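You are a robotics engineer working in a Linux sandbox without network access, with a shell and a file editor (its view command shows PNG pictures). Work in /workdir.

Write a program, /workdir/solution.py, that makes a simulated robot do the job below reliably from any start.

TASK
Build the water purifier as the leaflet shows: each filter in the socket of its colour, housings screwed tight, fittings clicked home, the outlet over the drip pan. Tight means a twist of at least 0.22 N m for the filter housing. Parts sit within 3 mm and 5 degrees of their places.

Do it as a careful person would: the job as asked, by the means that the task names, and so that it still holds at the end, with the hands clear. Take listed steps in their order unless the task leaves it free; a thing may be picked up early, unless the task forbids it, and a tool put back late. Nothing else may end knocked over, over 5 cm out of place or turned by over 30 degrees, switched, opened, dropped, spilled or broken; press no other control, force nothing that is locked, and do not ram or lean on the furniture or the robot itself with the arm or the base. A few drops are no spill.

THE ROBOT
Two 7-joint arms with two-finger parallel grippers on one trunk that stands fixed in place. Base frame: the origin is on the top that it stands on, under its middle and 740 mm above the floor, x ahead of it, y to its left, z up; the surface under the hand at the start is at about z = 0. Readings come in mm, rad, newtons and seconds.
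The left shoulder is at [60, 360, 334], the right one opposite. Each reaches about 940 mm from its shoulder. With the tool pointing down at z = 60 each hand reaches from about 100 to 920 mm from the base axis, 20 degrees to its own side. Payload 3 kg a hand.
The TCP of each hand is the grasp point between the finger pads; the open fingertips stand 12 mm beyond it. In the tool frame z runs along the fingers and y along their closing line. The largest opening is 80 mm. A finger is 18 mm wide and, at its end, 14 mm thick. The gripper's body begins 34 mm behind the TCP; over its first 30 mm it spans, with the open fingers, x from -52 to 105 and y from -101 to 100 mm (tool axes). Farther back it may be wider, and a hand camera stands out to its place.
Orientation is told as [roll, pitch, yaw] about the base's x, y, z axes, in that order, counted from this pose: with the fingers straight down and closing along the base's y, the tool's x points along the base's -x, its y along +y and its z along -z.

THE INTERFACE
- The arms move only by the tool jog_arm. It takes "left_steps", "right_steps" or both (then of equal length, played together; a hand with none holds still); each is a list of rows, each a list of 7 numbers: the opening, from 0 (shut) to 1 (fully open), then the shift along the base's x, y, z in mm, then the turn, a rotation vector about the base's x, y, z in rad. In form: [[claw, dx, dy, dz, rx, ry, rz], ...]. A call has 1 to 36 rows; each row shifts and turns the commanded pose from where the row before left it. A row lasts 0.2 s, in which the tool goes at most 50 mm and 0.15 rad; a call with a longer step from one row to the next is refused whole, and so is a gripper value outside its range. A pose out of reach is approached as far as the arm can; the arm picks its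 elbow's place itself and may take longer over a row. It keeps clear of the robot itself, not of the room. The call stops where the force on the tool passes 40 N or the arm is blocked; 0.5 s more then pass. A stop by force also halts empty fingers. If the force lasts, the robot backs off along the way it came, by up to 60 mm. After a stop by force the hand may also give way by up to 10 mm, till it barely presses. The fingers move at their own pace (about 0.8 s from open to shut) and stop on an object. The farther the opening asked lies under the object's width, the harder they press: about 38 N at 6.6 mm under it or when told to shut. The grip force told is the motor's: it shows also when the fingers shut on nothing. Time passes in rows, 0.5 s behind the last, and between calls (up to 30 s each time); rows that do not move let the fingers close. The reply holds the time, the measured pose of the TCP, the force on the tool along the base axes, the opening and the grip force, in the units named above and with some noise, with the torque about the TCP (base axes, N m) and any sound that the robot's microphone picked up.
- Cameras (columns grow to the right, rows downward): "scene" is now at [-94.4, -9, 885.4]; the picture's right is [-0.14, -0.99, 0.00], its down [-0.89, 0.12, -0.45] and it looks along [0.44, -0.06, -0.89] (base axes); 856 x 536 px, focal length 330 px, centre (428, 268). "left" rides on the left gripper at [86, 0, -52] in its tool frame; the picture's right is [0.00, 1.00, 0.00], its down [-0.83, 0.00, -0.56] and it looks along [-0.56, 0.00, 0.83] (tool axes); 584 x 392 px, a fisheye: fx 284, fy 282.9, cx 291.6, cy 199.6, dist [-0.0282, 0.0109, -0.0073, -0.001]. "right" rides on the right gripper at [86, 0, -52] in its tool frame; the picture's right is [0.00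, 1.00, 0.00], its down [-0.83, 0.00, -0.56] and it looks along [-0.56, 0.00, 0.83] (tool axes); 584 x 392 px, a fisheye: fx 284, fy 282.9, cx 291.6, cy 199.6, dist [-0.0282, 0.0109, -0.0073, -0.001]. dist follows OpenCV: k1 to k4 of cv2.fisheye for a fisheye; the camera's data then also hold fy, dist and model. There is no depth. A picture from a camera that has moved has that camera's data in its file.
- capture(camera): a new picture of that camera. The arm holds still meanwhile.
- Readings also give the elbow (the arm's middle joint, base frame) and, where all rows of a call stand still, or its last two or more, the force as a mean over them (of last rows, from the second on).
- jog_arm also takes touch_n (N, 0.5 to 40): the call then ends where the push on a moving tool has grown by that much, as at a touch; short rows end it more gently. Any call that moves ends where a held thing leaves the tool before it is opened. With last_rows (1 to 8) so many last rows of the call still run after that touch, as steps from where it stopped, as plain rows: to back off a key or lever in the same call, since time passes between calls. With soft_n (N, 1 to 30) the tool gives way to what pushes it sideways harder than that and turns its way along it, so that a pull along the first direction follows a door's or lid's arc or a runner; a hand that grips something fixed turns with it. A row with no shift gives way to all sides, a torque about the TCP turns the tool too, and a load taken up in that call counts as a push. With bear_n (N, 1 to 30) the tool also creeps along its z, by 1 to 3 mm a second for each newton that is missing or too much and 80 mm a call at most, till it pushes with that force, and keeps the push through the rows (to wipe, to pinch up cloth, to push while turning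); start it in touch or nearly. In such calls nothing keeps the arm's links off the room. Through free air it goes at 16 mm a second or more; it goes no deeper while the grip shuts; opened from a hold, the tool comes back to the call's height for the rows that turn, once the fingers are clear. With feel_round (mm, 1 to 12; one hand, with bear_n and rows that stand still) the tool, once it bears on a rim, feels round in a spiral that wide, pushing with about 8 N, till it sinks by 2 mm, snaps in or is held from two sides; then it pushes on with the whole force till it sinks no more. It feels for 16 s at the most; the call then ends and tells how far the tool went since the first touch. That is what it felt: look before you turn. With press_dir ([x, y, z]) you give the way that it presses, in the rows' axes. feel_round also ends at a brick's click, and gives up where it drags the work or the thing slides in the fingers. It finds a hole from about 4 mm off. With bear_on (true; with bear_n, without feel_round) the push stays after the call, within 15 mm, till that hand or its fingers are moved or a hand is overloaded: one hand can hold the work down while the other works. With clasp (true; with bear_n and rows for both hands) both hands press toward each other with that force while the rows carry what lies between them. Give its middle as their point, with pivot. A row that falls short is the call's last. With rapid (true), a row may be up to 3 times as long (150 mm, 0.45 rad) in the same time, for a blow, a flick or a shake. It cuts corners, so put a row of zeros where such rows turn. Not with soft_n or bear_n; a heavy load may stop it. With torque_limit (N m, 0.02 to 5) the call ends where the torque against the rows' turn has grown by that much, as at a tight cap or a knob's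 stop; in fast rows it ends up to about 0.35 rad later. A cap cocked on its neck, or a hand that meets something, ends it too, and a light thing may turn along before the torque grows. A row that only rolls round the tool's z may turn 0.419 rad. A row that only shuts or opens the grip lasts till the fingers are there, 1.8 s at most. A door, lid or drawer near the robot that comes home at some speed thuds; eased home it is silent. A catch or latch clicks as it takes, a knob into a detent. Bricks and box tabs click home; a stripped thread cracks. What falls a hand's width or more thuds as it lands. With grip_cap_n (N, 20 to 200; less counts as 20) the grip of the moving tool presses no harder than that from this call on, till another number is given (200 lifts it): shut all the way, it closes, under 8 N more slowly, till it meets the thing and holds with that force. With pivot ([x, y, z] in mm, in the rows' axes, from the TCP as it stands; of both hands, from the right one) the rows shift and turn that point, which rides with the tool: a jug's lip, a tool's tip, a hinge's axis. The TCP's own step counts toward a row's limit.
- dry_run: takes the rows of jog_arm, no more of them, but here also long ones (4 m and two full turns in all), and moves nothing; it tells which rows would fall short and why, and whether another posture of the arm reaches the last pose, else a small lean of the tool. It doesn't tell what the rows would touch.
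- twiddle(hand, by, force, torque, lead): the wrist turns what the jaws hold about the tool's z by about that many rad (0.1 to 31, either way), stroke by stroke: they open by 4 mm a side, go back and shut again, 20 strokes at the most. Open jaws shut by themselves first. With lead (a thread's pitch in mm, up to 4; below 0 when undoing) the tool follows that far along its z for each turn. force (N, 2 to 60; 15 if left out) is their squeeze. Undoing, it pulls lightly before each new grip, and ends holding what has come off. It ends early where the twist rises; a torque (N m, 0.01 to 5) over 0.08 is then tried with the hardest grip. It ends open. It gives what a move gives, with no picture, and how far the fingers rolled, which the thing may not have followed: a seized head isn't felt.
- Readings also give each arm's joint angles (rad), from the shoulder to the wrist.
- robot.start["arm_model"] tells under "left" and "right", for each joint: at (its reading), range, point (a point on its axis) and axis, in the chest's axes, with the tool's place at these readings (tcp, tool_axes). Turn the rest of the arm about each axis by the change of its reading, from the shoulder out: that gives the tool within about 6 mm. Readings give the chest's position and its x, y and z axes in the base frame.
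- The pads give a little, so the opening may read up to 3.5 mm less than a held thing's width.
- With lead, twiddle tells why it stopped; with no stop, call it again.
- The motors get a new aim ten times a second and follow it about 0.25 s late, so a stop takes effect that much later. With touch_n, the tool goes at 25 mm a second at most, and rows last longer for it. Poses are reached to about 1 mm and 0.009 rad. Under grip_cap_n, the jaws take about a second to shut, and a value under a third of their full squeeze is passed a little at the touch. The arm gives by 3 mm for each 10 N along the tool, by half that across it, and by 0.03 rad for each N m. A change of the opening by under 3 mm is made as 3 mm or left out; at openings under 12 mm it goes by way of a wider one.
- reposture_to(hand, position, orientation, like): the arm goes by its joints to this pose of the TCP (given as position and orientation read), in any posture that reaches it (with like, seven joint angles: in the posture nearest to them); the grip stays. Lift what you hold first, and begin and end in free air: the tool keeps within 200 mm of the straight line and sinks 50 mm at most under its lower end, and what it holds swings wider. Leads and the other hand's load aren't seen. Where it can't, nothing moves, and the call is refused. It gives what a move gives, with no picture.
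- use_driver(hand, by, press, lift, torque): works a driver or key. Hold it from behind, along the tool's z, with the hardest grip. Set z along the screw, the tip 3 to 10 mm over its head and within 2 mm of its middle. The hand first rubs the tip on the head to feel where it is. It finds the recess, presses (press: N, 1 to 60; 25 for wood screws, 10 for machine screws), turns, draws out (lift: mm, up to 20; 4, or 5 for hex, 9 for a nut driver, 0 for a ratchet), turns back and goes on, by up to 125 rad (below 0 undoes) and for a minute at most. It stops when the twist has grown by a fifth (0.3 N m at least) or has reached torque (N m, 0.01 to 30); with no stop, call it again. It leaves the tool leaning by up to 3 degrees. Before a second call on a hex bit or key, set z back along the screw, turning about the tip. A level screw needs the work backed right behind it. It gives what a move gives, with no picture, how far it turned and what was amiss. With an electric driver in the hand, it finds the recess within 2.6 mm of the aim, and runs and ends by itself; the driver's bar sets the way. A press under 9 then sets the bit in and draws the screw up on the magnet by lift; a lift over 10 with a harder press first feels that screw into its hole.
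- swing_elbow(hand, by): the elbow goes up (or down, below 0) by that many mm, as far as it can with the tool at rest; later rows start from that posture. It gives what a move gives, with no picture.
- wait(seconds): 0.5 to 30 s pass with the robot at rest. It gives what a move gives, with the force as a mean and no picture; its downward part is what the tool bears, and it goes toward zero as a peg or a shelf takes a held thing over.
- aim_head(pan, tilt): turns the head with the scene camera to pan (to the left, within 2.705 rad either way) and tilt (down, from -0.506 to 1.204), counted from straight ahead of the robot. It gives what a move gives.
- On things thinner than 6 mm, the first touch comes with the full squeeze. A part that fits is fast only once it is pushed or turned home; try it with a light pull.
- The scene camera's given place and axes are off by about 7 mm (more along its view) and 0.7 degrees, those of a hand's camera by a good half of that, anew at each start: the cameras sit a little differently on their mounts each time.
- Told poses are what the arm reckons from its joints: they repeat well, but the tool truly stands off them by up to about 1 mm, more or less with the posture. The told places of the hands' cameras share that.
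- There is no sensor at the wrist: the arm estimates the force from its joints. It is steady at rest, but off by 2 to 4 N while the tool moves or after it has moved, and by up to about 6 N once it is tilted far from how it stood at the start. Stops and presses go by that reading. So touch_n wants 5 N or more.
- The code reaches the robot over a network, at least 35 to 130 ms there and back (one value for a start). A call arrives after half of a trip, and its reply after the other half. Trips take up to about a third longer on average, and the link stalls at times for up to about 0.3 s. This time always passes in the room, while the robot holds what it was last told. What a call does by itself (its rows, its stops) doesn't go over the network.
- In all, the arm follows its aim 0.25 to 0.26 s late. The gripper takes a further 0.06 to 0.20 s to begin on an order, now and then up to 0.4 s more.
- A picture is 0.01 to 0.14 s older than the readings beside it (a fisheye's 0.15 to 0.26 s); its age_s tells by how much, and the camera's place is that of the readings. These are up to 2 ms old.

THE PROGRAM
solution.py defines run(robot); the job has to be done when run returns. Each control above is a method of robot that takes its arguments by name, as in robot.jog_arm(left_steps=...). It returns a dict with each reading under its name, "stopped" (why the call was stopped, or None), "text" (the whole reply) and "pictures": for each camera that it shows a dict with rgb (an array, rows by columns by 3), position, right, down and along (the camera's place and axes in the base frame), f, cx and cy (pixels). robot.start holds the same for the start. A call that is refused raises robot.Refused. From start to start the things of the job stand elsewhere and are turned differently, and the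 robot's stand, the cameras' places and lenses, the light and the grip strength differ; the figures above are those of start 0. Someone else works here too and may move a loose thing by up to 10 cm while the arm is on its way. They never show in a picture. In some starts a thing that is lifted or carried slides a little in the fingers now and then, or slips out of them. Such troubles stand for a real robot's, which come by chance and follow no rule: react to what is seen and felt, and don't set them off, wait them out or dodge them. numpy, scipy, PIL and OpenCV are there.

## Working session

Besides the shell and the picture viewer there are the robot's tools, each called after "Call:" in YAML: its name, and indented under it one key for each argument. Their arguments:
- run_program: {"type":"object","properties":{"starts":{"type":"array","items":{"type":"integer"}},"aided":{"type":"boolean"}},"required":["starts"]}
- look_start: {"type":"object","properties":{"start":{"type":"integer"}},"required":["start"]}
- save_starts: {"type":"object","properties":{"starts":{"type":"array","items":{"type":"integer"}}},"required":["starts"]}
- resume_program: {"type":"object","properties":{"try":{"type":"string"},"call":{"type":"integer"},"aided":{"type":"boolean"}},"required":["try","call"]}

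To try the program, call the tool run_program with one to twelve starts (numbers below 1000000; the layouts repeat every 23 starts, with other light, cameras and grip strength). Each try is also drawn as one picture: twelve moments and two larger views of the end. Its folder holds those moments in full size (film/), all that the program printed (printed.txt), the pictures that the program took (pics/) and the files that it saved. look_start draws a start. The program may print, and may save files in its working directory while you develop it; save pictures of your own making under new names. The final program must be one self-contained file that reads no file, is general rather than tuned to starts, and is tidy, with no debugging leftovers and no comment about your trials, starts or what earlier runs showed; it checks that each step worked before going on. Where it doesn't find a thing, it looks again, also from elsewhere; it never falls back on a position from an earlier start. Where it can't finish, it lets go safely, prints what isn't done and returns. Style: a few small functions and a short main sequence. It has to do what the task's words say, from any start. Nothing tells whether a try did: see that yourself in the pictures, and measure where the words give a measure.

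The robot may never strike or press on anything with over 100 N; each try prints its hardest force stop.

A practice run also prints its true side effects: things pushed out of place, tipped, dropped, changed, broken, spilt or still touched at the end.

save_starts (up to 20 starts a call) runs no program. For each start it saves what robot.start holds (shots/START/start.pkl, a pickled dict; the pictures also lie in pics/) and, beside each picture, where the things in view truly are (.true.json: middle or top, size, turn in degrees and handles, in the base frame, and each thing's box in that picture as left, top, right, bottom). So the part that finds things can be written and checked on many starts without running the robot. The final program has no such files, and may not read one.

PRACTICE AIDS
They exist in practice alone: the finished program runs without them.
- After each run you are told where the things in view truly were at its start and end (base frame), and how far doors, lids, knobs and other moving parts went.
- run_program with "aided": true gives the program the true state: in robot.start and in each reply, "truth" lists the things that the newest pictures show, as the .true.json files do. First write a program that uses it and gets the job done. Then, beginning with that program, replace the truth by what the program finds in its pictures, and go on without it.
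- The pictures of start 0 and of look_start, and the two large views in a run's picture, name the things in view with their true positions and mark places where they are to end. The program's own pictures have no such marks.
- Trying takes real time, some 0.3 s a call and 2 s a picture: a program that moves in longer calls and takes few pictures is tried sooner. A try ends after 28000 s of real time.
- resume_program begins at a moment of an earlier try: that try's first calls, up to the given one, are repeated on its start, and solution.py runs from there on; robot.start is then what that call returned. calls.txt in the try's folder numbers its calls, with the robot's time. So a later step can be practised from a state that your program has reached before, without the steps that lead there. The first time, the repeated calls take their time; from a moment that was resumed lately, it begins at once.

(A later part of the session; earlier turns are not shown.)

Call:
run_program:
  starts: [2,0,5]
  aided: true

```text
start 2: the program ran to its end; ended at 1255 s after 636 calls; force stops 1, the hardest at 54 N; side effects: none; picture: runs/023_start2/film.png
truly, at the start (base frame, mm): purifier base middle [323.0, -71.0, 31.0], turned -91.0 degrees; gasket middle [341.0, 480.0, 4.0], turned -148.0 degrees; sediment filter middle [421.0, -536.0, 48.0], turned 79.0 degrees; gasket middle [490.0, -56.0, 4.0], turned 24.0 degrees; carbon filter middle [237.0, 344.0, 48.0], turned 117.0 degrees; gasket middle [290.0, 191.0, 4.0], turned 37.0 degrees; membrane filter middle [296.0, 292.0, 48.0], turned 82.0 degrees; gasket middle [495.0, -445.0, 4.0], turned -44.0 degrees; mineral filter middle [397.0, -302.0, 48.0], turned 103.0 degrees; drip pan middle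 [479.0, -220.0, 9.0], turned -87.0 degrees; drip grid middle [495.0, 133.0, 10.0], turned -20.0 degrees; filter housing middle [165.0, 189.0, 29.0], turned -6.0 degrees; filter housing middle [246.0, -383.0, 29.0], turned 110.0 degrees; filter housing middle [477.0, 289.0, 29.0], turned 132.0 degrees; filter housing middle [249.0, -514.0, 29.0], turned -157.0 degrees; pressure gauge middle [338.0, -393.0, 13.0], turned -54.0 degrees
truly, at the end (base frame, mm): purifier base middle [322.0, -72.0, 31.0], turned -91.0 degrees; gasket middle [372.0, -207.0, 44.0], turned -148.0 degrees; sediment filter middle [376.0, 63.0, 88.0], turned 120.0 degrees; gasket middle [376.0, 63.0, 44.0], turned 9.0 degrees; carbon filter middle [375.0, -27.0, 88.0], turned 125.0 degrees; gasket middle [374.0, -118.0, 44.0], turned -11.0 degrees; membrane filter middle [373.0, -117.0, 88.0], turned 96.0 degrees; gasket middle [375.0, -27.0, 44.0], turned 14.0 degrees; mineral filter middle [372.0, -207.0, 88.0], turned 111.0 degrees; drip pan middle [259.0, -196.0, 49.0], turned 89.0 degrees; drip grid middle [258.0, -197.0, 54.0], turned 89.0 degrees; filter housing middle [372.0, -207.0, 98.0], turned 142.0 degrees; filter housing middle [373.0, -117.0, 98.0], turned -173.0 degrees; filter housing middle [376.0, 63.0, 98.0], turned -173.0 degrees; filter housing middle [375.0, -27.0, 98.0], turned 156.0 degrees; pressure gauge middle [266.0, 69.0, 53.0], turned -131.0 degrees

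start 0: the program ran to its end; ended at 1587 s after 799 calls; force stops 1, the hardest at 40 N; side effects: none; picture: runs/023_start0/film.png
truly, at the start (base frame, mm): purifier base middle [335.0, -150.0, 31.0], turned -90.0 degrees; gasket middle [222.0, 152.0, 4.0], turned 126.0 degrees; sediment filter middle [475.0, -150.0, 48.0], turned -61.0 degrees; gasket middle [162.0, -126.0, 4.0], turned -73.0 degrees; carbon filter middle [407.0, 145.0, 48.0], turned -2.0 degrees; gasket middle [123.0, -27.0, 4.0], turned 76.0 degrees; membrane filter middle [368.0, 82.0, 48.0], turned -120.0 degrees; gasket middle [143.0, -585.0, 4.0], turned 117.0 degrees; mineral filter middle [503.0, -351.0, 48.0], turned 84.0 degrees; drip pan middle [412.0, -464.0, 9.0], turned 74.0 degrees; drip grid middle [491.0, 84.0, 10.0], turned -29.0 degrees; filter housing middle [458.0, 217.0, 29.0], turned -17.0 degrees; filter housing middle [535.0, -479.0, 29.0], turned 6.0 degrees; filter housing middle [589.0, 202.0, 29.0], turned -70.0 degrees; filter housing middle [293.0, -397.0, 29.0], turned -3.0 degrees; pressure gauge middle [176.0, -374.0, 13.0], turned -160.0 degrees
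truly, at the end (base frame, mm): purifier base middle [333.0, -150.0, 31.0], turned -90.0 degrees; gasket middle [386.0, -16.0, 44.0], turned 111.0 degrees; sediment filter middle [387.0, -16.0, 90.0], turned -43.0 degrees; gasket middle [385.0, -105.0, 44.0], turned -58.0 degrees; carbon filter middle [386.0, -106.0, 88.0], turned -4.0 degrees; gasket middle [385.0, -195.0, 44.0], turned 121.0 degrees; membrane filter middle [386.0, -197.0, 89.0], turned -134.0 degrees; gasket middle [386.0, -286.0, 44.0], turned 175.0 degrees; mineral filter middle [385.0, -286.0, 88.0], turned 87.0 degrees; drip pan middle [273.0, -276.0, 49.0], turned 90.0 degrees; drip grid middle [272.0, -276.0, 54.0], turned 90.0 degrees; filter housing middle [386.0, -16.0, 99.0], turned 174.0 degrees; filter housing middle [385.0, -196.0, 98.0], turned 173.0 degrees; filter housing middle [386.0, -106.0, 99.0], turned 158.0 degrees; filter housing middle [385.0, -286.0, 98.0], turned 122.0 degrees; pressure gauge middle [276.0, -10.0, 53.0], turned 90.0 degrees

start 5: the program ran to its end; ended at 2215 s after 1097 calls; force stops 0; side effects: none; picture: runs/023_start5/film.png
truly, at the start (base frame, mm): purifier base middle [335.0, 250.0, 31.0], turned -90.0 degrees; gasket middle [118.0, 467.0, 4.0], turned 131.0 degrees; sediment filter middle [184.0, 18.0, 48.0], turned -79.0 degrees; gasket middle [97.0, 134.0, 4.0], turned -117.0 degrees; carbon filter middle [383.0, 647.0, 48.0], turned 162.0 degrees; gasket middle [413.0, 764.0, 4.0], turned 101.0 degrees; membrane filter middle [183.0, 371.0, 48.0], turned -113.0 degrees; gasket middle [138.0, -122.0, 4.0], turned 11.0 degrees; mineral filter middle [317.0, -317.0, 48.0], turned -131.0 degrees; drip pan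 middle [306.0, -33.0, 9.0], turned 0.0 degrees; drip grid middle [492.0, 270.0, 10.0], turned 109.0 degrees; filter housing middle [304.0, 548.0, 29.0], turned 16.0 degrees; filter housing middle [509.0, 146.0, 29.0], turned 9.0 degrees; filter housing middle [562.0, 554.0, 29.0], turned 152.0 degrees; filter housing middle [420.0, -94.0, 29.0], turned -13.0 degrees; pressure gauge middle [225.0, -56.0, 13.0], turned 57.0 degrees
truly, at the end (base frame, mm): purifier base middle [333.0, 249.0, 31.0], turned -91.0 degrees; gasket middle [383.0, 113.0, 44.0], turned 88.0 degrees; sediment filter middle [387.0, 383.0, 88.0], turned -30.0 degrees; gasket middle [384.0, 203.0, 44.0], turned -45.0 degrees; carbon filter middle [387.0, 293.0, 89.0], turned 127.0 degrees; gasket middle [387.0, 383.0, 44.0], turned 51.0 degrees; membrane filter middle [384.0, 203.0, 88.0], turned -143.0 degrees; gasket middle [386.0, 293.0, 44.0], turned 40.0 degrees; mineral filter middle [383.0, 113.0, 88.0], turned -77.0 degrees; drip pan middle [270.0, 124.0, 49.0], turned -91.0 degrees; drip grid middle [269.0, 124.0, 54.0], turned -91.0 degrees; filter housing middle [383.0, 113.0, 98.0], turned 167.0 degrees; filter housing middle [384.0, 203.0, 98.0], turned -9.0 degrees; filter housing middle [385.0, 293.0, 98.0], turned 158.0 degrees; filter housing middle [387.0, 383.0, 99.0], turned -157.0 degrees; pressure gauge middle [277.0, 389.0, 53.0], turned -18.0 degrees
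```

```bash
cd /workdir && cat > lg.sh <<'EOF'
#!/bin/bash
# compact log view
grep -v "^refused\|  plan " $1/log.txt | sed -E 's/  +/ /g; s/\[ /[/g; s/ \]/]/g; s/stopped in row [0-9]+ \([a-z]+ hand\): the force on the tool changed.*/TOUCH/; s/ M \[[^]]*\]//; s/ None \[\]//; s/([0-9]\.[0-9])[0-9]/\1/g' | cut -c1-${2:-170}
EOF
chmod +x lg.sh; ./lg.sh runs/023_start2 | head -330
```

```text
base [322.9 -71.8 -0.1 -0.0 -0.0 -90.8] [array([-1.3 , -1.0, 5.0, 0.2, -0.2, -0.0]), array([-2.6, -2.1, 0.1, -0.1, -0.0, -0.0])]
leaflet [0.8 0.7 0.3 0.8 0.3 0.3]
STEP gasket 1 t80
 take gasket left t80 grasp 10 w 4.8 lean 15 hover 90 open 19.8
 sight gasket support [0.9] [-0.1 0.3 0.0] err [-0. 0. 0.1]
 gap 4.2 17.8 [-0.3 -0.6 -0.3 -0.0 0.2 0.2]
 held support 0.8 [-0.4 -0.3 -0.9 0.0 -2.4 1.2] fit err [0.8 -0.2 0.5] pick err [0.4 0.5 -0.4]
 base whole 0.7 [0.2 -0.2 0.1] -0.1 close 0.7 [-0.1 0.0 0.6] true [0.1 0.9] -0.1
 touch t132 [0.2 0.5 0.0 0.3 -0.0 -0.2] F [0. -0.2 1.] gap 4.2 TOUCH
 confirm 0.7 [-0.3 -0.2 -0.1 0.9 -0.3 -0.0] clear 0.5
 truth gasket [-0.6 -0.9 4.1] yaw 9.0 tilt 0 [40.0, 48.0]
STEP gasket 2 t135
 take gasket right t135 grasp 2 w 4.8 lean 15 hover 90 open 19.8
 sight gasket support [0.9] [0.9 0.3 0.0] err [0.8 -0.7 0.1]
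 gap 3.0 17.6 [0.7 -0.2 -1.0 0.1 0.0 -0.0]
 held support 0.6 [-1.1 -0.0 -0.1 -0.0 -2.3 -0.9] fit err [0.3 0. -0.7] pick err [-0.6 -0.9 -0.8]
 base whole 0.8 [-0.0 0.1 -0.0] -0.0 close 0.8 [0.0 0.0 0.2] true [0.1 0.9] -0.1
 touch t164 [-0.3 0.0 -3.2 -0.0 0.3 0.0] F [-0.2 -0.5 1.5] gap 3.0 TOUCH
 confirm 0.9 [-0.1 0.2 -0.6 0.4 0.5 -0.0] clear 0.5
 truth gasket [-0.6 -0.6 4.1] yaw 14.0 tilt 0 [40.0, 48.0]
STEP gasket 3 t168
 take gasket right t168 grasp 2 w 4.8 lean 15 hover 90 open 19.8
 sight gasket support [0.8] [-0.1 -1.0 0.0] err [0.5 -1.4 0.]
 gap 3.9 17.2 [0.3 -0.2 -0.3 -0.2 0.0 0.0]
 held support 0.8 [-1.1 -0.3 0.3 -0.1 -1.7 -1.2] fit err [1.2 -0.2 -0.5] pick err [0.2 -0.2 -0.1]
 base whole 0.8 [0.3 0.0 0.0] 0.0 close 0.8 [0.2 0.0 0.1] true [0.1 0.9] -0.1
 touch t188 [-0.8 0.1 -0.9 0.1 0.3 0.3] F [-2.4 -0.6 1.1] gap 3.9 TOUCH
 confirm 0.7 [0.2 0.7 -0.5 1.3 0.4 -0.1] clear 0.5
 truth gasket [-0.6 -0.2 4.0] yaw -11.0 tilt 0 [40.0, 48.0]
STEP gasket 4 t192
 take gasket left t192 grasp 12 w 4.8 lean 30 hover 90 open 19.8
 sight gasket support [0.7] [0.0 -0.2 0.0] err [0.3 -0.3 0.]
 gap 3.0 18.0 [0.2 -0.0 0.5 0.0 -0.2 0.5]
 held support 0.8 [-0.8 -0.0 0.1 0.0 -1.4 1.7] fit err [-0. 0. -0.1] pick err [-0.4 0.3 0.]
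 base whole 0.8 [-0. 0.4 0.2] 0.0 close 0.7 [-0.1 0.4 0.6] true [0.1 0.9] -0.1
 touch t219 [0.3 -0.0 -2.5 0.0 -0.0 0.0] F [-0.5 0.4 1.5] gap 3.0 TOUCH
 confirm 0.6 [-0.4 0.6 -0.7 1.2 -0.8 0.] clear 0.5
 truth gasket [-0.6 0.0 4.0] yaw -148.0 tilt 0 [40.0, 48.0]
STEP sediment filter t223
 take sediment filter right t223 grasp 2 w 34 lean 20 hover 90 open 49
 sight sediment filter support [0.8] [0.1 -0.1 0.0] err [-0.2 -0.6 0.1]
 gap 34.5 29.3 [0.2 -0.5 -0.0 0.2 0.2 -0.0]
 held support 0.7 [1.6 -0.5 -0.8 0.0 -0.6 1.3] fit err [-0.5 -1. 0.9] pick err [-0.2 0.2 -0.5]
 base whole 0.8 [-0.5 -0. -0.0] 0.2 close 0.8 [-0.3 0.1 0.2] true [0.1 0.9] -0.1
 touch t252 [0.5 0.1 0.1 0.0 -0.1 0.1] F [-0.4 0.3 1.8] gap 34.5 TOUCH
 bear t254 [0.5 0.1 0.1 0.0 0.0 0.0] F [-1.8 -2. 9.4] gap 34.5
 confirm 0.7 [0.7 -0.4 4.6 0.7 0.5 0.1] clear 0.8
 truth sediment filter [0.4 -0.9 48.1] yaw 120.0 tilt 0 [40.0, 136.0]
 truth gasket [-0.6 -0.9 4.1] yaw 9.0 tilt 0 [40.0, 48.0]
STEP carbon filter t258
 take carbon filter right t258 grasp 1 w 34 lean 20 hover 90 open 49
 sight carbon filter support [0.8] [0.5 -0.4 0.0] err [0.8 -1.6 0.1]
 gap 34.2 29.2 [-0.0 0. 0.3 -0.1 0. -0.3]
 held support 0.7 [-0.5 0.2 0.6 -0.0 0.2 0.1] fit err [-0.2 -0.4 -0.1] pick err [0.4 -0.3 0.3]
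 base whole 0.5 [0.7 -0.9 -0.0] -0.2 close 0.7 [0.8 -0.9 -0.2] true [0.1 0.9] -0.1
 touch t288 [0.2 -0.4 0.6 -0.0 0.1 -0.1] F [-2.2 -0.1 1.9] gap 34.2 TOUCH
 bear t290 [-0.0 -0.4 0.5 -0.0 0.1 -0.1] F [-3.7 1.4 9.1] gap 34.2
 confirm 0.8 [0.9 0.9 0.8 -0.2 0.0 -0.0] clear 0.5
 truth carbon filter [-0.6 0.4 48.1] yaw 125.0 tilt 0 [40.0, 136.0]
 truth gasket [-0.6 -0.6 4.1] yaw 14.0 tilt 0 [40.0, 48.0]
STEP membrane filter t294
 take membrane filter right t294 grasp 2 w 34 lean 20 hover 90 open 49
 sight membrane filter support [0.8] [0.8 -1.3 0.0] err [1.5 -0.6 0.1]
 gap 34.2 29.2 [-0.1 -0.5 0.2 -0.0 0.1 0.0]
 held support 0.8 [0.3 -0.7 -0.6 0.0 -0.0 0.5] fit err [-0. -0.9 1.3] pick err [-0.1 -0.1 0.6]
 base whole 0.8 [0.0 -0.1 -0.0] -0.0 close 0.7 [0.0 -0.2 0.2] true [0.1 0.9] -0.1
 touch t318 [0.1 0.6 0.1 0.0 0.0 0.0] F [-0.2 -0.9 1.8] gap 34.2 TOUCH
 bear t320 [0.3 0.7 0.1 -0.0 0.0 -0.0] F [-1.9 -2. 7.5] gap 34.2
 confirm 0.7 [0.3 -0.2 4.6 0.8 0.1 -0.0] clear 0.8
 truth gasket [-0.6 -0.2 4.0] yaw -11.0 tilt 0 [40.0, 48.0]
 truth membrane filter [-0.5 -0.2 48.0] yaw 96.0 tilt 0 [40.0, 136.0]
STEP mineral filter t324
 take mineral filter left t324 grasp 0 w 34 lean 0 hover 90 open 49
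 sight mineral filter support [0.7] [-0.3 1.1 0.0] err [-0.2 -0.4 0.]
 gap 34.2 28.9 [0.4 0.1 0.3 0.0 -0.0 -0.0]
 held support 0.8 [0. -0.0 -0.3 0.0 -0.0 0.0] fit err [0.1 -0.4 0.5] pick err [0.1 -0.3 0.1]
 base whole 0.8 [-0.8 0.2 -0.0] 0.0 close 0.6 [-0.7 0.1 0.0] true [0.1 0.9] -0.1
 touch t350 [0.5 0.3 0.0 0.0 -0.0 0.0] F [0.4 -0.2 1.6] gap 34.2 TOUCH
 bear t352 [0.6 0.3 0.0 0.1 0.0 -0.1] F [0.2 2.5 9.1] gap 34.2
 confirm 0.7 [0.6 0.8 2.5 1.1 -1.1 -0.1] clear 0.6
 truth gasket [-0.6 0.0 4.0] yaw -148.0 tilt 0 [40.0, 48.0]
 truth mineral filter [-0.5 0.1 48.0] yaw 111.0 tilt 0 [40.0, 136.0]
STEP housing 1 t356
 take housing left t356 grasp 5 w 57 lean 39 hover 90 open 72
 sight housing support [0.7 0.3] [-1.3 -0.2 0.0] err [0.1 -0.9 -1.]
 gap 57.3 28.7 [-0.2 0.2 0.3 -0.0 0.2 -0.1]
 held support 0.4 [1.8 0.1 -1.4 0.0 0.8 -0.6] fit err [2.6 1. -0.2] pick err [-0.1 0. 0.3]
 base whole 0.5 [-2.0 0.8 0.0] -0.0 close 0.5 [-1.7 0.7 0.2] true [0.1 0.9] -0.1
 touch t385 [-1.1 0.3 0.2 0.1 -0.0 -0.3] F [-0.2 0.3 0.8] gap 57.3 TOUCH
 bear t386 [-1.1 0.3 0.2 0.1 -0.0 -0.3] F [0.1 1.3 10.1] gap 57.3
 screw right [1.3 1.4 1.1 0.3 0.3 0.2 0.2 0.2 0.2 0.2 0.2 0.2 0.2 0.2 0.2 0.2 0.3 0.3 0.4 0.5 0.5 0.6 0.6 1.] [0.7 0.2 0.1 2.3 -0.0 0.6 -0.8]
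 rolled 10.01 t443 [-0.8 0.4 -6.9] [0.6 0.2 0.3 2.3 -0.1 0.6 -0.2]
 * twiddle t481 the twist at the wrist rose to the torque asked for []
 rolled 15.72999999999999 t481 [-1.0 0.3 -10.6] [0.3 0.2 0.5 2.2 -0.3 0.6 -1.4]
 confirm 0.7 [0.8 1.3 0.9 0.9 -0.3 0.1] clear 1.0
 truth sediment filter [-0.5 -0.9 40.1] yaw 120.0 tilt 0 [40.0, 136.0]
 truth gasket [-1.6 -0.9 -3.8] yaw 9.0 tilt 0 [40.0, 48.0]
 truth filter housing [-0.5 -0.9 50.1] yaw -173.0 tilt 0 [48.0, 149.0]
STEP housing 2 t483
 take housing right t483 grasp 4 w 57 lean 50 hover 90 open 72
 sight housing support [0.6 0.3] [-0.6 3.1 0.0] err [0.4 0.1 -1.1]
 gap 57.0 28.4 [0.5 -0.0 0.3 0.0 -0.3 0.2]
 held support 0.5 [5.4 0.2 -4.4 -0.0 -2.9 1.7] fit err [5.2 -1.4 1.1] pick err [0.3 -0.3 1.1]
 base whole 0.5 [-0.1 -0.1 0.] 0.0 close 0.7 [-0.3 -0.1 0.1] true [-0.9 0.9] -0.1
 touch t512 [0.1 -0.2 0.9 0.0 -0.0 0.1] F [-0.7 -0.8 1.7] gap 57.0 TOUCH
 bear t513 [0.1 -0.1 0.9 0.0 -0.0 0.1] F [-2. 0.9 7.1] gap 57.0
 screw right [1.3 1.2 1.5 0.4 0.3 0.2 0.2 0.3 0.3 0.5 0.2 0.2 0.2 0.2 0.3 0.5 0.7 0.4 0.4 0.5 0.6 0.8 1.4 1.5] [0.5 0.0 0.2 2.5 -0.0 0.5 -0.7]
 rolled 10.01 t564 [-0.7 0.4 -6.4] [0.5 0.0 0.3 2.5 -0.0 0.5 -0.1]
 * twiddle t600 the twist at the wrist rose to the torque asked for []
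 rolled 15.89999999999998 t600 [-0.3 -0.0 -10.0] [0.3 0.1 0.4 2.5 -0.1 0.5 -1.4]
 confirm 0.6 [1.4 1.2 0.9 0.8 -0.5 0.0] clear 1.0
 truth carbon filter [-0.5 -0.5 40.1] yaw 126.0 tilt 0 [40.0, 136.0]
 truth gasket [-0.6 -0.6 -3.8] yaw 14.0 tilt 0 [40.0, 48.0]
 truth filter housing [-0.5 -0.5 50.1] yaw 156.0 tilt 0 [48.0, 149.0]
STEP housing 3 t602
 take housing right t602 grasp 3 w 57 lean 59 hover 90 open 72
 sight housing support [0.7 0.4] [2.5 0.9 0.0] err [0.1 -1.2 -1.1]
 gap 57.6 29.0 [1.0 -0.7 0.5 -0.0 -0.1 -0.0]
 held support 0.6 [2.2 0.1 1.0 -0.0 1.1 1.4] fit err [2.1 -0.8 -0.2] pick err [-0.1 -0.6 1.8]
 base whole 0.6 [0.5 -0.2 -0.] 0.0 close 0.7 [0.9 -0.0 0.3] true [-0.9 0.9] -0.1
 touch t631 [1.3 -0.3 1.7 -0.2 -0.5 0.0] F [-1.1 -0.8 1.1] gap 57.6 TOUCH
 bear t633 [1.2 -0.3 1.7 -0.2 -0.5 0.1] F [-5.6 -1.9 8.8] gap 57.6
 screw right [1.1 0.9 0.4 0.4 0.4 0.4 0.3 0.3 0.3 0.3 0.3 0.4 0.4 0.3 0.4 0.4 0.4 0.5 0.6 0.7 0.7 0.8 1.5 1.8] [0.2 -0.1 0.4 2.7 0.1 0.5 -0.9]
 rolled 10.01 t682 [-0.3 0.5 -6.6] [0.2 -0.0 0.4 2.7 0.0 0.4 -0.3]
 * twiddle t720 the twist at the wrist rose to the torque asked for []
 rolled 15.87999999999999 t720 [-0.5 -0.1 -10.4] [0.3 -0.0 0.2 2.7 0.0 0.4 -1.6]
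 confirm 0.6 [2.1 1.1 0.8 0.7 -0.6 -0.1] clear 1.0
 truth gasket [-0.6 -0.2 -3.9] yaw -11.0 tilt 0 [40.0, 48.0]
 truth membrane filter [-0.5 -0.2 40.0] yaw 96.0 tilt 0 [40.0, 136.0]
 truth filter housing [-0.5 -0.2 50.0] yaw -173.0 tilt 0 [48.0, 149.0]
STEP housing 4 t722
 take housing right t722 grasp 17 w 53 lean 15 hover 90 open 68
 sight housing support [0.7 0.5] [0.3 -3.1 -0.] err [0.2 -1. -1.1]
 gap 54.9 29.0 [-0.3 0.2 0.0 0.1 -0.1 0.3]
 held support 0.7 [-0.3 0.6 -1.5 -0.0 -1.0 0.0] fit err [1.3 -0.9 -0.2] pick err [-0.2 -0.3 0.2]
 base whole 0.3 [0.6 -0.3 -0.] -0.0 close 0.0 [0. 0. 0.] true [-0.9 0.9] -0.1
 touch t753 [-0.3 -0.7 -0.1 -0.1 0.0 0.1] F [-1.7 1.1 1.2] gap 54.9 TOUCH
 bear t754 [-0.4 -0.6 -0.1 -0.0 0.1 0.2] F [-4.4 0.1 5.1] gap 54.9
 screw left [0.2 0.2 0.2 0.2 0.2 0.2 0.2 0.3 0.3 0.4 0.9 1.4 0.9 0.7 0.6 0.5 0.5 0.4 0.4 0.3 0.3 0.2 0.2 0.2] [0.9 0.5 0.1 1.8 -0.0 0.8 -0.7]
 rolled 10.01 t809 [-1.1 -0.0 -5.8] [0.6 0.5 0.4 1.8 -0.3 0.8 -1.1]
 * twiddle t846 the twist at the wrist rose to the torque asked for []
 rolled 15.67999999999998 t846 [-0.9 0.5 -8.3] [0.6 0.5 0.4 1.8 -0.3 0.8 -0.7]
 confirm 0.7 [-2.3 -0.5 1.3 0.2 0.8 0.1] clear 1.0
 truth gasket [-0.5 -0.9 -3.9] yaw -148.0 tilt 0 [40.0, 48.0]
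 truth mineral filter [-0.5 -0.9 40.0] yaw 111.0 tilt 0 [40.0, 136.0]
 truth filter housing [-0.5 -0.9 50.0] yaw 142.0 tilt 0 [48.0, 149.0]
STEP jumper 1 t848
 take jumper right t848 grasp 11 w 57 lean 32 hover 90 open 72
 sight jumper support [0.8 0.4] [1.4 0.0 -0.0] 
 gap 57.0 29.1 [-0.3 -0.2 -0.0 0.1 -0.0 0.2]
 held support 0.6 [1.4 0.1 -0.5 -0.0 -0.8 -0.1] fit pick 
 base whole 0.6 [-1.2 -1.6 -0.0] 0.0 close 0.6 [-1.0 -0.7 0.0] true [-0.9 -0.1] -0.1
 touch t884 [0.3 -0.0 2.8 0.0 0.2 0.1] F [-0.8 -3.2 -0.2] gap 57.0 TOUCH
 bear t885 [0.5 -0.1 2.6 -0.2 0.0 -0.3] F [-1.2 -2.5 9.2] gap 57.0
 * jog_arm t887 ['heard: snap']
 push t887 [0.5 -0.0 1.4 -0.2 0.1 -0.5] F [-5.1 -5. 21.6] gap 56.7 None ['heard: snap']
 confirm 0.6 [1.0 -0.8 0.9 0.1 -0.9 -0.4] clear 1.0
STEP jumper 2 t891
 take jumper right t891 grasp 30 w 30 lean 22 hover 90 open 45
 sight jumper support [0.9 0.4] [0.5 -0.8 0.0] 
 gap 29.7 29.4 [0.0 0.8 -0.6 0.0 -0.4 0.2]
 held support 0.7 [0.0 0.5 -0.2 0.0 -0.3 -0.6] fit pick 
 down t925 [0.0 -0.5 0.5 -0.1 -0.0 -0.] F [-1.7 -0.3 0.3] gap 29.7 TOUCH
 sight jumper support [0.9 0.3] [0.9 0.9 -0.0] 
 take jumper left t928 grasp 11 w 57 lean 32 hover 90 open 72
 sight jumper support [0.8 0.4] [-1.1 0.7 0.1] 
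 gap 57.6 28.9 [-0.2 -0.4 0.7 0.3 0.2 0.0]
 held support 0.6 [1.9 -0.1 0.4 -0.0 -0.2 -0.5] fit pick 
 base whole 0.6 [-0.8 0.6 -0.0] -0.0 close 0.6 [-0.6 0.0 0.1] true [-0.9 -0.1] -0.1
 touch t965 [-0.0 0.9 1.6 0. 0.3 -0.] F [0.9 -0.8 -0.3] gap 57.6 TOUCH
 bear t966 [-0.1 0.8 1.0 0.4 0.4 0.0] F [0.7 -1.7 9.3] gap 57.6
 push t968 [-0.5 0.5 0.7 0.6 0.2 -0.1] F [2.1 3.4 24.3] gap 57.6
 * jog_arm t970 stopped in row 5 (left hand): the force on the tool passed its limit at 54 N (the readings are from after the stop); the commanded pose is now the mea []
 push t970 [-0.5 1.4 -0.4 1.6 0.1 -0.2] F [1. 1.1 10.6] gap 57.9 stopped in row 5 (left hand): the force on the tool passed its limit at 54 N (the readings are from after
 * jog_arm t975 stopped in row 5 (left hand): it sank and bears again, or is held from two sides; the commanded pose is now the measured one ['heard: snap']
 push t975 [-0.2 1.3 -0.7 1.9 -0.0 -1.2] F [9. -5. 8.8] gap 57.9 stopped in row 5 (left hand): it sank and bears again, or is held from two sides; the commanded pose is n
 confirm 0.7 [-1.2 -0.4 1.5 0.8 1.6 -0.6] clear 1.0
STEP jumper 3 t979
 take jumper left t979 grasp 19 w 30 lean 45 hover 90 open 45
 sight jumper support [0.9 0.4] [0.2 0.7 0.0] 
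 gap 29.7 29.7 [0.2 0.3 0.2 0.3 0.0 -0.2]
 held support 0.9 [0.5 -0.4 -0.7 0.0 -1.3 1.8] fit pick 
 down t1010 [0. -0.0 0.5 -0.1 0.0 -0.] F [1.5 -0.2 2.6] gap 29.4 TOUCH
 sight jumper support [0.9 0.4] [0.9 -0.0 0.0] 
 take jumper right t1014 grasp 5 w 57 lean 47 hover 90 open 72
 sight jumper support [0.9 0.4] [0.5 -0.6 -0.0] 
 gap 56.1 28.6 [0.2 0.0 -0.1 0.0 -0.0 -0.0]
 held support 0.6 [-0.6 -0. 1.4 -0.0 -2.6 1.5] fit pick 
 base whole 0.2 [-0.3 0.4 0.0] -0.1 close 0.4 [-1.4 0.3 1.1] true [-0.9 -0.1] -0.1
 touch t1046 [-0.0 0.1 9.5 0.3 0.1 0.1] F [-0.7 -1.5 -2.1] gap 56.1 TOUCH
 bear t1048 [-0.2 0.3 1.0 0.3 0.1 0.1] F [-0.9 -2.2 12.4] gap 56.1 None ['stops so far: 1, the hardest at 54 N']
 * jog_arm t1050 ['heard: snap']
 push t1050 [-0.1 -0.1 0.2 0.3 0.0 0.0] F [-1.3 -2.9 18.3] gap 56.1 None ['heard: snap', 'stops so far: 1, the hardest at 54 N']
 confirm 0.6 [-0.1 -2.3 0.3 -1.7 -0.1 -0.4] clear 1.0
STEP gauge t1054
 take gauge left t1054 grasp 2 w 40 lean 15 hover 90 open 55
 sight gauge support [0.8] [0.0 0.2 -0.0] err [-0.1 0.3 -0.1]
 gap 38.7 28.9 [-0.4 -0. 0.5 0.0 0.0 -0.0]
 held support 0.4 [0.8 0.1 -0.2 0.0 1.8 0.2] fit err [-1.4 0.5 1.1] pick err [-0.5 -0.2 0.6]
 base whole 0.8 [0.0 0.4 0.0] -0.1 close 0.5 [-0.3 -0.1 0.0] true [-0.9 -0.1] -0.1
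 touch t1084 [-0.3 0.1 1.7 0.1 -0.3 -0.1] F [-1.1 -0.3 0.4] gap 38.7 TOUCH
 bear t1085 [-0.1 -0.0 1.5 0.1 -0.3 -0.1] F [-2.4 1.5 9.9] gap 38.7 None ['stops so far: 1, the hardest at 54 N']
 * jog_arm t1087 ['heard: snap']
 push t1087 [-0.8 -0.1 0.3 0.1 -0.3 -0.1] F [-6.7 5.7 20.9] gap 38.7 None ['heard: snap', 'stops so far: 1, the hardest at 54 N']
 confirm 0.6 [1.0 1.1 -3.7 -3.0 1.1 -0.0] clear 1.0
 truth pressure gauge [0.0 -1.0 13.2] yaw -131.0 tilt 0 [40.0, 66.0]
STEP knob t1091
 take knob right t1091 grasp 2 w 32 lean 15 hover 90 open 47
 sight knob support [0.9] [0.0 -0.6 -0.0] 
 gap 30.9 28.9 [-0.2 0.4 0.5 0.0 -0.3 0.3]
 held support 0.8 [-2.3 0.3 1.6 -0.0 -1.2 -0.9] fit pick 
 base whole 0.8 [-0.0 -0.6 0.0] -0.0 close 0.5 [-0.4 0.0 -0.0] true [-0.9 -0.1] -0.1
 touch t1113 [-0.0 0.1 1.6 -0.0 0.0 -0.0] F [-0.8 -0.6 -1.1] gap 30.9 TOUCH
 bear t1115 [0.2 0.0 1.4 -0.0 0.0 -0.0] F [-2.6 -3.2 8.7] gap 30.9 None ['stops so far: 1, the hardest at 54 N']
 * jog_arm t1116 ['heard: snap']
 push t1116 [-0.1 -0.4 -0.2 0.0 -0.0 0.0] F [-5.8 -7.6 22.6] gap 30.9 None ['heard: snap', 'stops so far: 1, the hardest at 54 N']
 confirm 0.9 [-0.4 0.4 -1.6 0.5 0.6 -0.1] clear 1.0
STEP drip pan t1121
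 take drip pan left t1121 grasp 0 w 71 lean 0 hover 90 open 80
 sight drip pan support [0.8] [-0.7 1.3 -0.1] err [-1.4 0.5 -0.2]
 gap 70.2 28.8 [-0.1 -0.4 0.0 0.1 -0.1 0.0]
 held support 0.4 [0.3 -0.0 -1.7 0.0 2.1 -0.0] fit err [0.1 0.3 1.] pick err [0.8 0.4 -0.7]
 base whole 0.7 [2.5 0.9 0.] -0.0 close 0.5 [0.3 0.6 0.2] true [-0.9 -0.1] -0.1
 touch t1149 [0.8 -0.0 5.5 -0.0 -0.1 -0.0] F [1.1 -0.8 0.3] gap 70.2 TOUCH
 bear t1150 [1.4 0.1 5.0 0.3 -0.9 -0.1] F [-0.1 0.7 9.] gap 70.2 None ['stops so far: 1, the hardest at 54 N']
 * jog_arm t1153 stopped in row 5 (left hand): it sank and bears again, or is held from two sides; the commanded pose is now the measured one []
 feel t1153 [-0.5 -0.1 -0.1 1.1 1.1 0.8] F [1.1 -1.5 0.3] gap 70.2 stopped in row 5 (left hand): it sank and bears again, or is held from two sides; the commanded pose is
 confirm 0.4 [-0.0 -0.2 -0.4 -0.3 -0.0 0.5] clear 0.8
 truth drip pan [0.1 -1.0 9.0] yaw 90.0 tilt 0 [40.0, 58.0]
STEP drip grid t1157
 take drip grid left t1157 grasp 2 w 62 lean 15 hover 90 open 77
 sight drip grid support [0.8] [-0.6 0.3 0.0] err [-0.6 0.2 0.]
 gap 60.9 28.8 [0.2 0.4 -0.3 0. -0.2 -0.]
 held support 0.8 [-0.6 0.5 -0.0 -0.0 -1. 0.0] fit err [0.7 -0.3 -0.2] pick err [-0.2 -0.9 -0.1]
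 base whole 0.7 [0.5 0.8 0.] -0.1 close 0.5 [-0.2 0.7 0.0] true [-0.9 -0.1] -0.1
 touch t1180 [0.0 0.4 10.8 0.1 0.1 0.0] F [0.4 -0.5 2.1] gap 60.9 TOUCH
 bear t1181 [1.0 1.1 10.6 0.5 0.1 0.0] F [-0.5 0.9 9.8] gap 60.9 None ['stops so far: 1, the hardest at 54 N']
 * jog_arm t1186 stopped in row 5 (left hand): it sank and bears again, or is held from two sides; the commanded pose is now the measured one []
 feel t1186 [2.2 -2.4 -2.9 -1.2 0.0 0.0] F [1.8 -0.5 1.5] gap 60.9 stopped in row 5 (left hand): it sank and bears again, or is held from two sides; the commanded pose is
 confirm 0.8 [1.2 -0.4 -0.2 1.9 -0.2 0.0] clear 0.9
 truth drip pan [0.1 -1.0 5.0] yaw 89.0 tilt 0 [40.0, 58.0]
 truth drip grid [1.1 -2.0 10.0] yaw 89.0 tilt 0 [44.0, 64.0]
STEP outlet t1189
 take outlet left t1189 grasp 13 w 9 lean 42 hover 90 open 24
 sight outlet support [0.9 0.1] [-0.2 0.7 -0.0] 
 gap 8.7 29.2 [0.3 -0.0 0.1 0.2 -0.0 -0.2]
 held support 0.5 [-2.5 -0.0 0.8 -0. 1.6 -1.1] fit pick 
 down t1217 [-0.0 0.1 -0.7 -0.0 0. 0.1] F [1.6 0.5 1.8] gap 8.7 TOUCH
 sight outlet support [0.5] [-0.8 0.5 0.] 
 take outlet left t1221 grasp 26 w 9 lean 0 hover 90 open 24
 sight outlet support [0.7] [2.6 -1.9 0.0] 
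 gap 9.0 28.9 [-0.0 0.2 0.5 -0.1 0. 0.2]
 held support 0.3 [2.2 0.1 1.4 -0.1 -2.1 -0.6] fit pick 
 base whole 0.7 [-1.2 -0.4 -0.0] -0.1 close 0.5 [-0.8 -0.4 0.0] true [-0.9 -0.1] -0.1
 touch t1243 [0.1 0.1 2.1 -0.1 0.1 0.4] F [0.8 -2.6 1.] gap 9.0 TOUCH
 bear t1244 [0.4 0.0 1.5 0.1 0.3 0.2] F [-0.3 -2.8 9.3] gap 9.0 None ['stops so far: 1, the hardest at 54 N']
 * jog_arm t1246 ['heard: snap']
 push t1246 [2.7 -0.2 0.1 0.1 -0.2 0.1] F [-4.5 -2.2 20.2] gap 9.0 None ['heard: snap', 'stops so far: 1, the hardest at 54 N']
 confirm 0.7 [4.1 -0.4 -1.7 -0.2 -1.6 -1.3] clear 1.0
```

View /workdir/runs/023_start2/film.png

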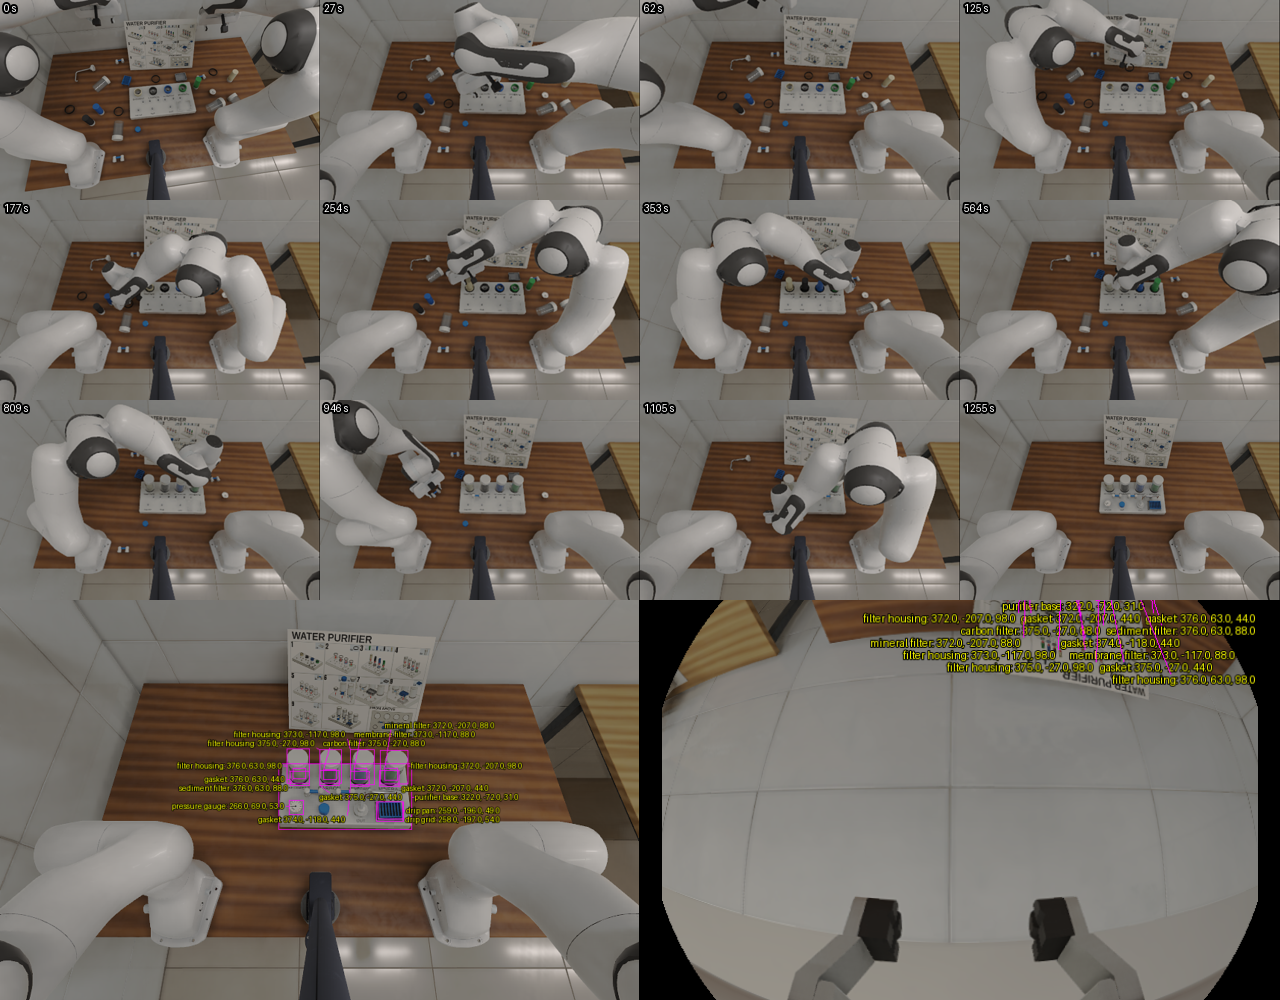

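```bash
cd /workdir; wc -l src/*.py
```

```text
   21 src/00_head.py
   38 src/05_dev.py
  116 src/10_geom.py
  110 src/20_arm.py
  105 src/30_kit.py
  100 src/35_view.py
  116 src/40_plan.py
  159 src/50_robot.py
  214 src/60_fit.py
  120 src/70_survey.py
   47 src/75_search.py
   87 src/80_choose.py
  117 src/85_handle.py
  201 src/90_build.py
 1551 total
```

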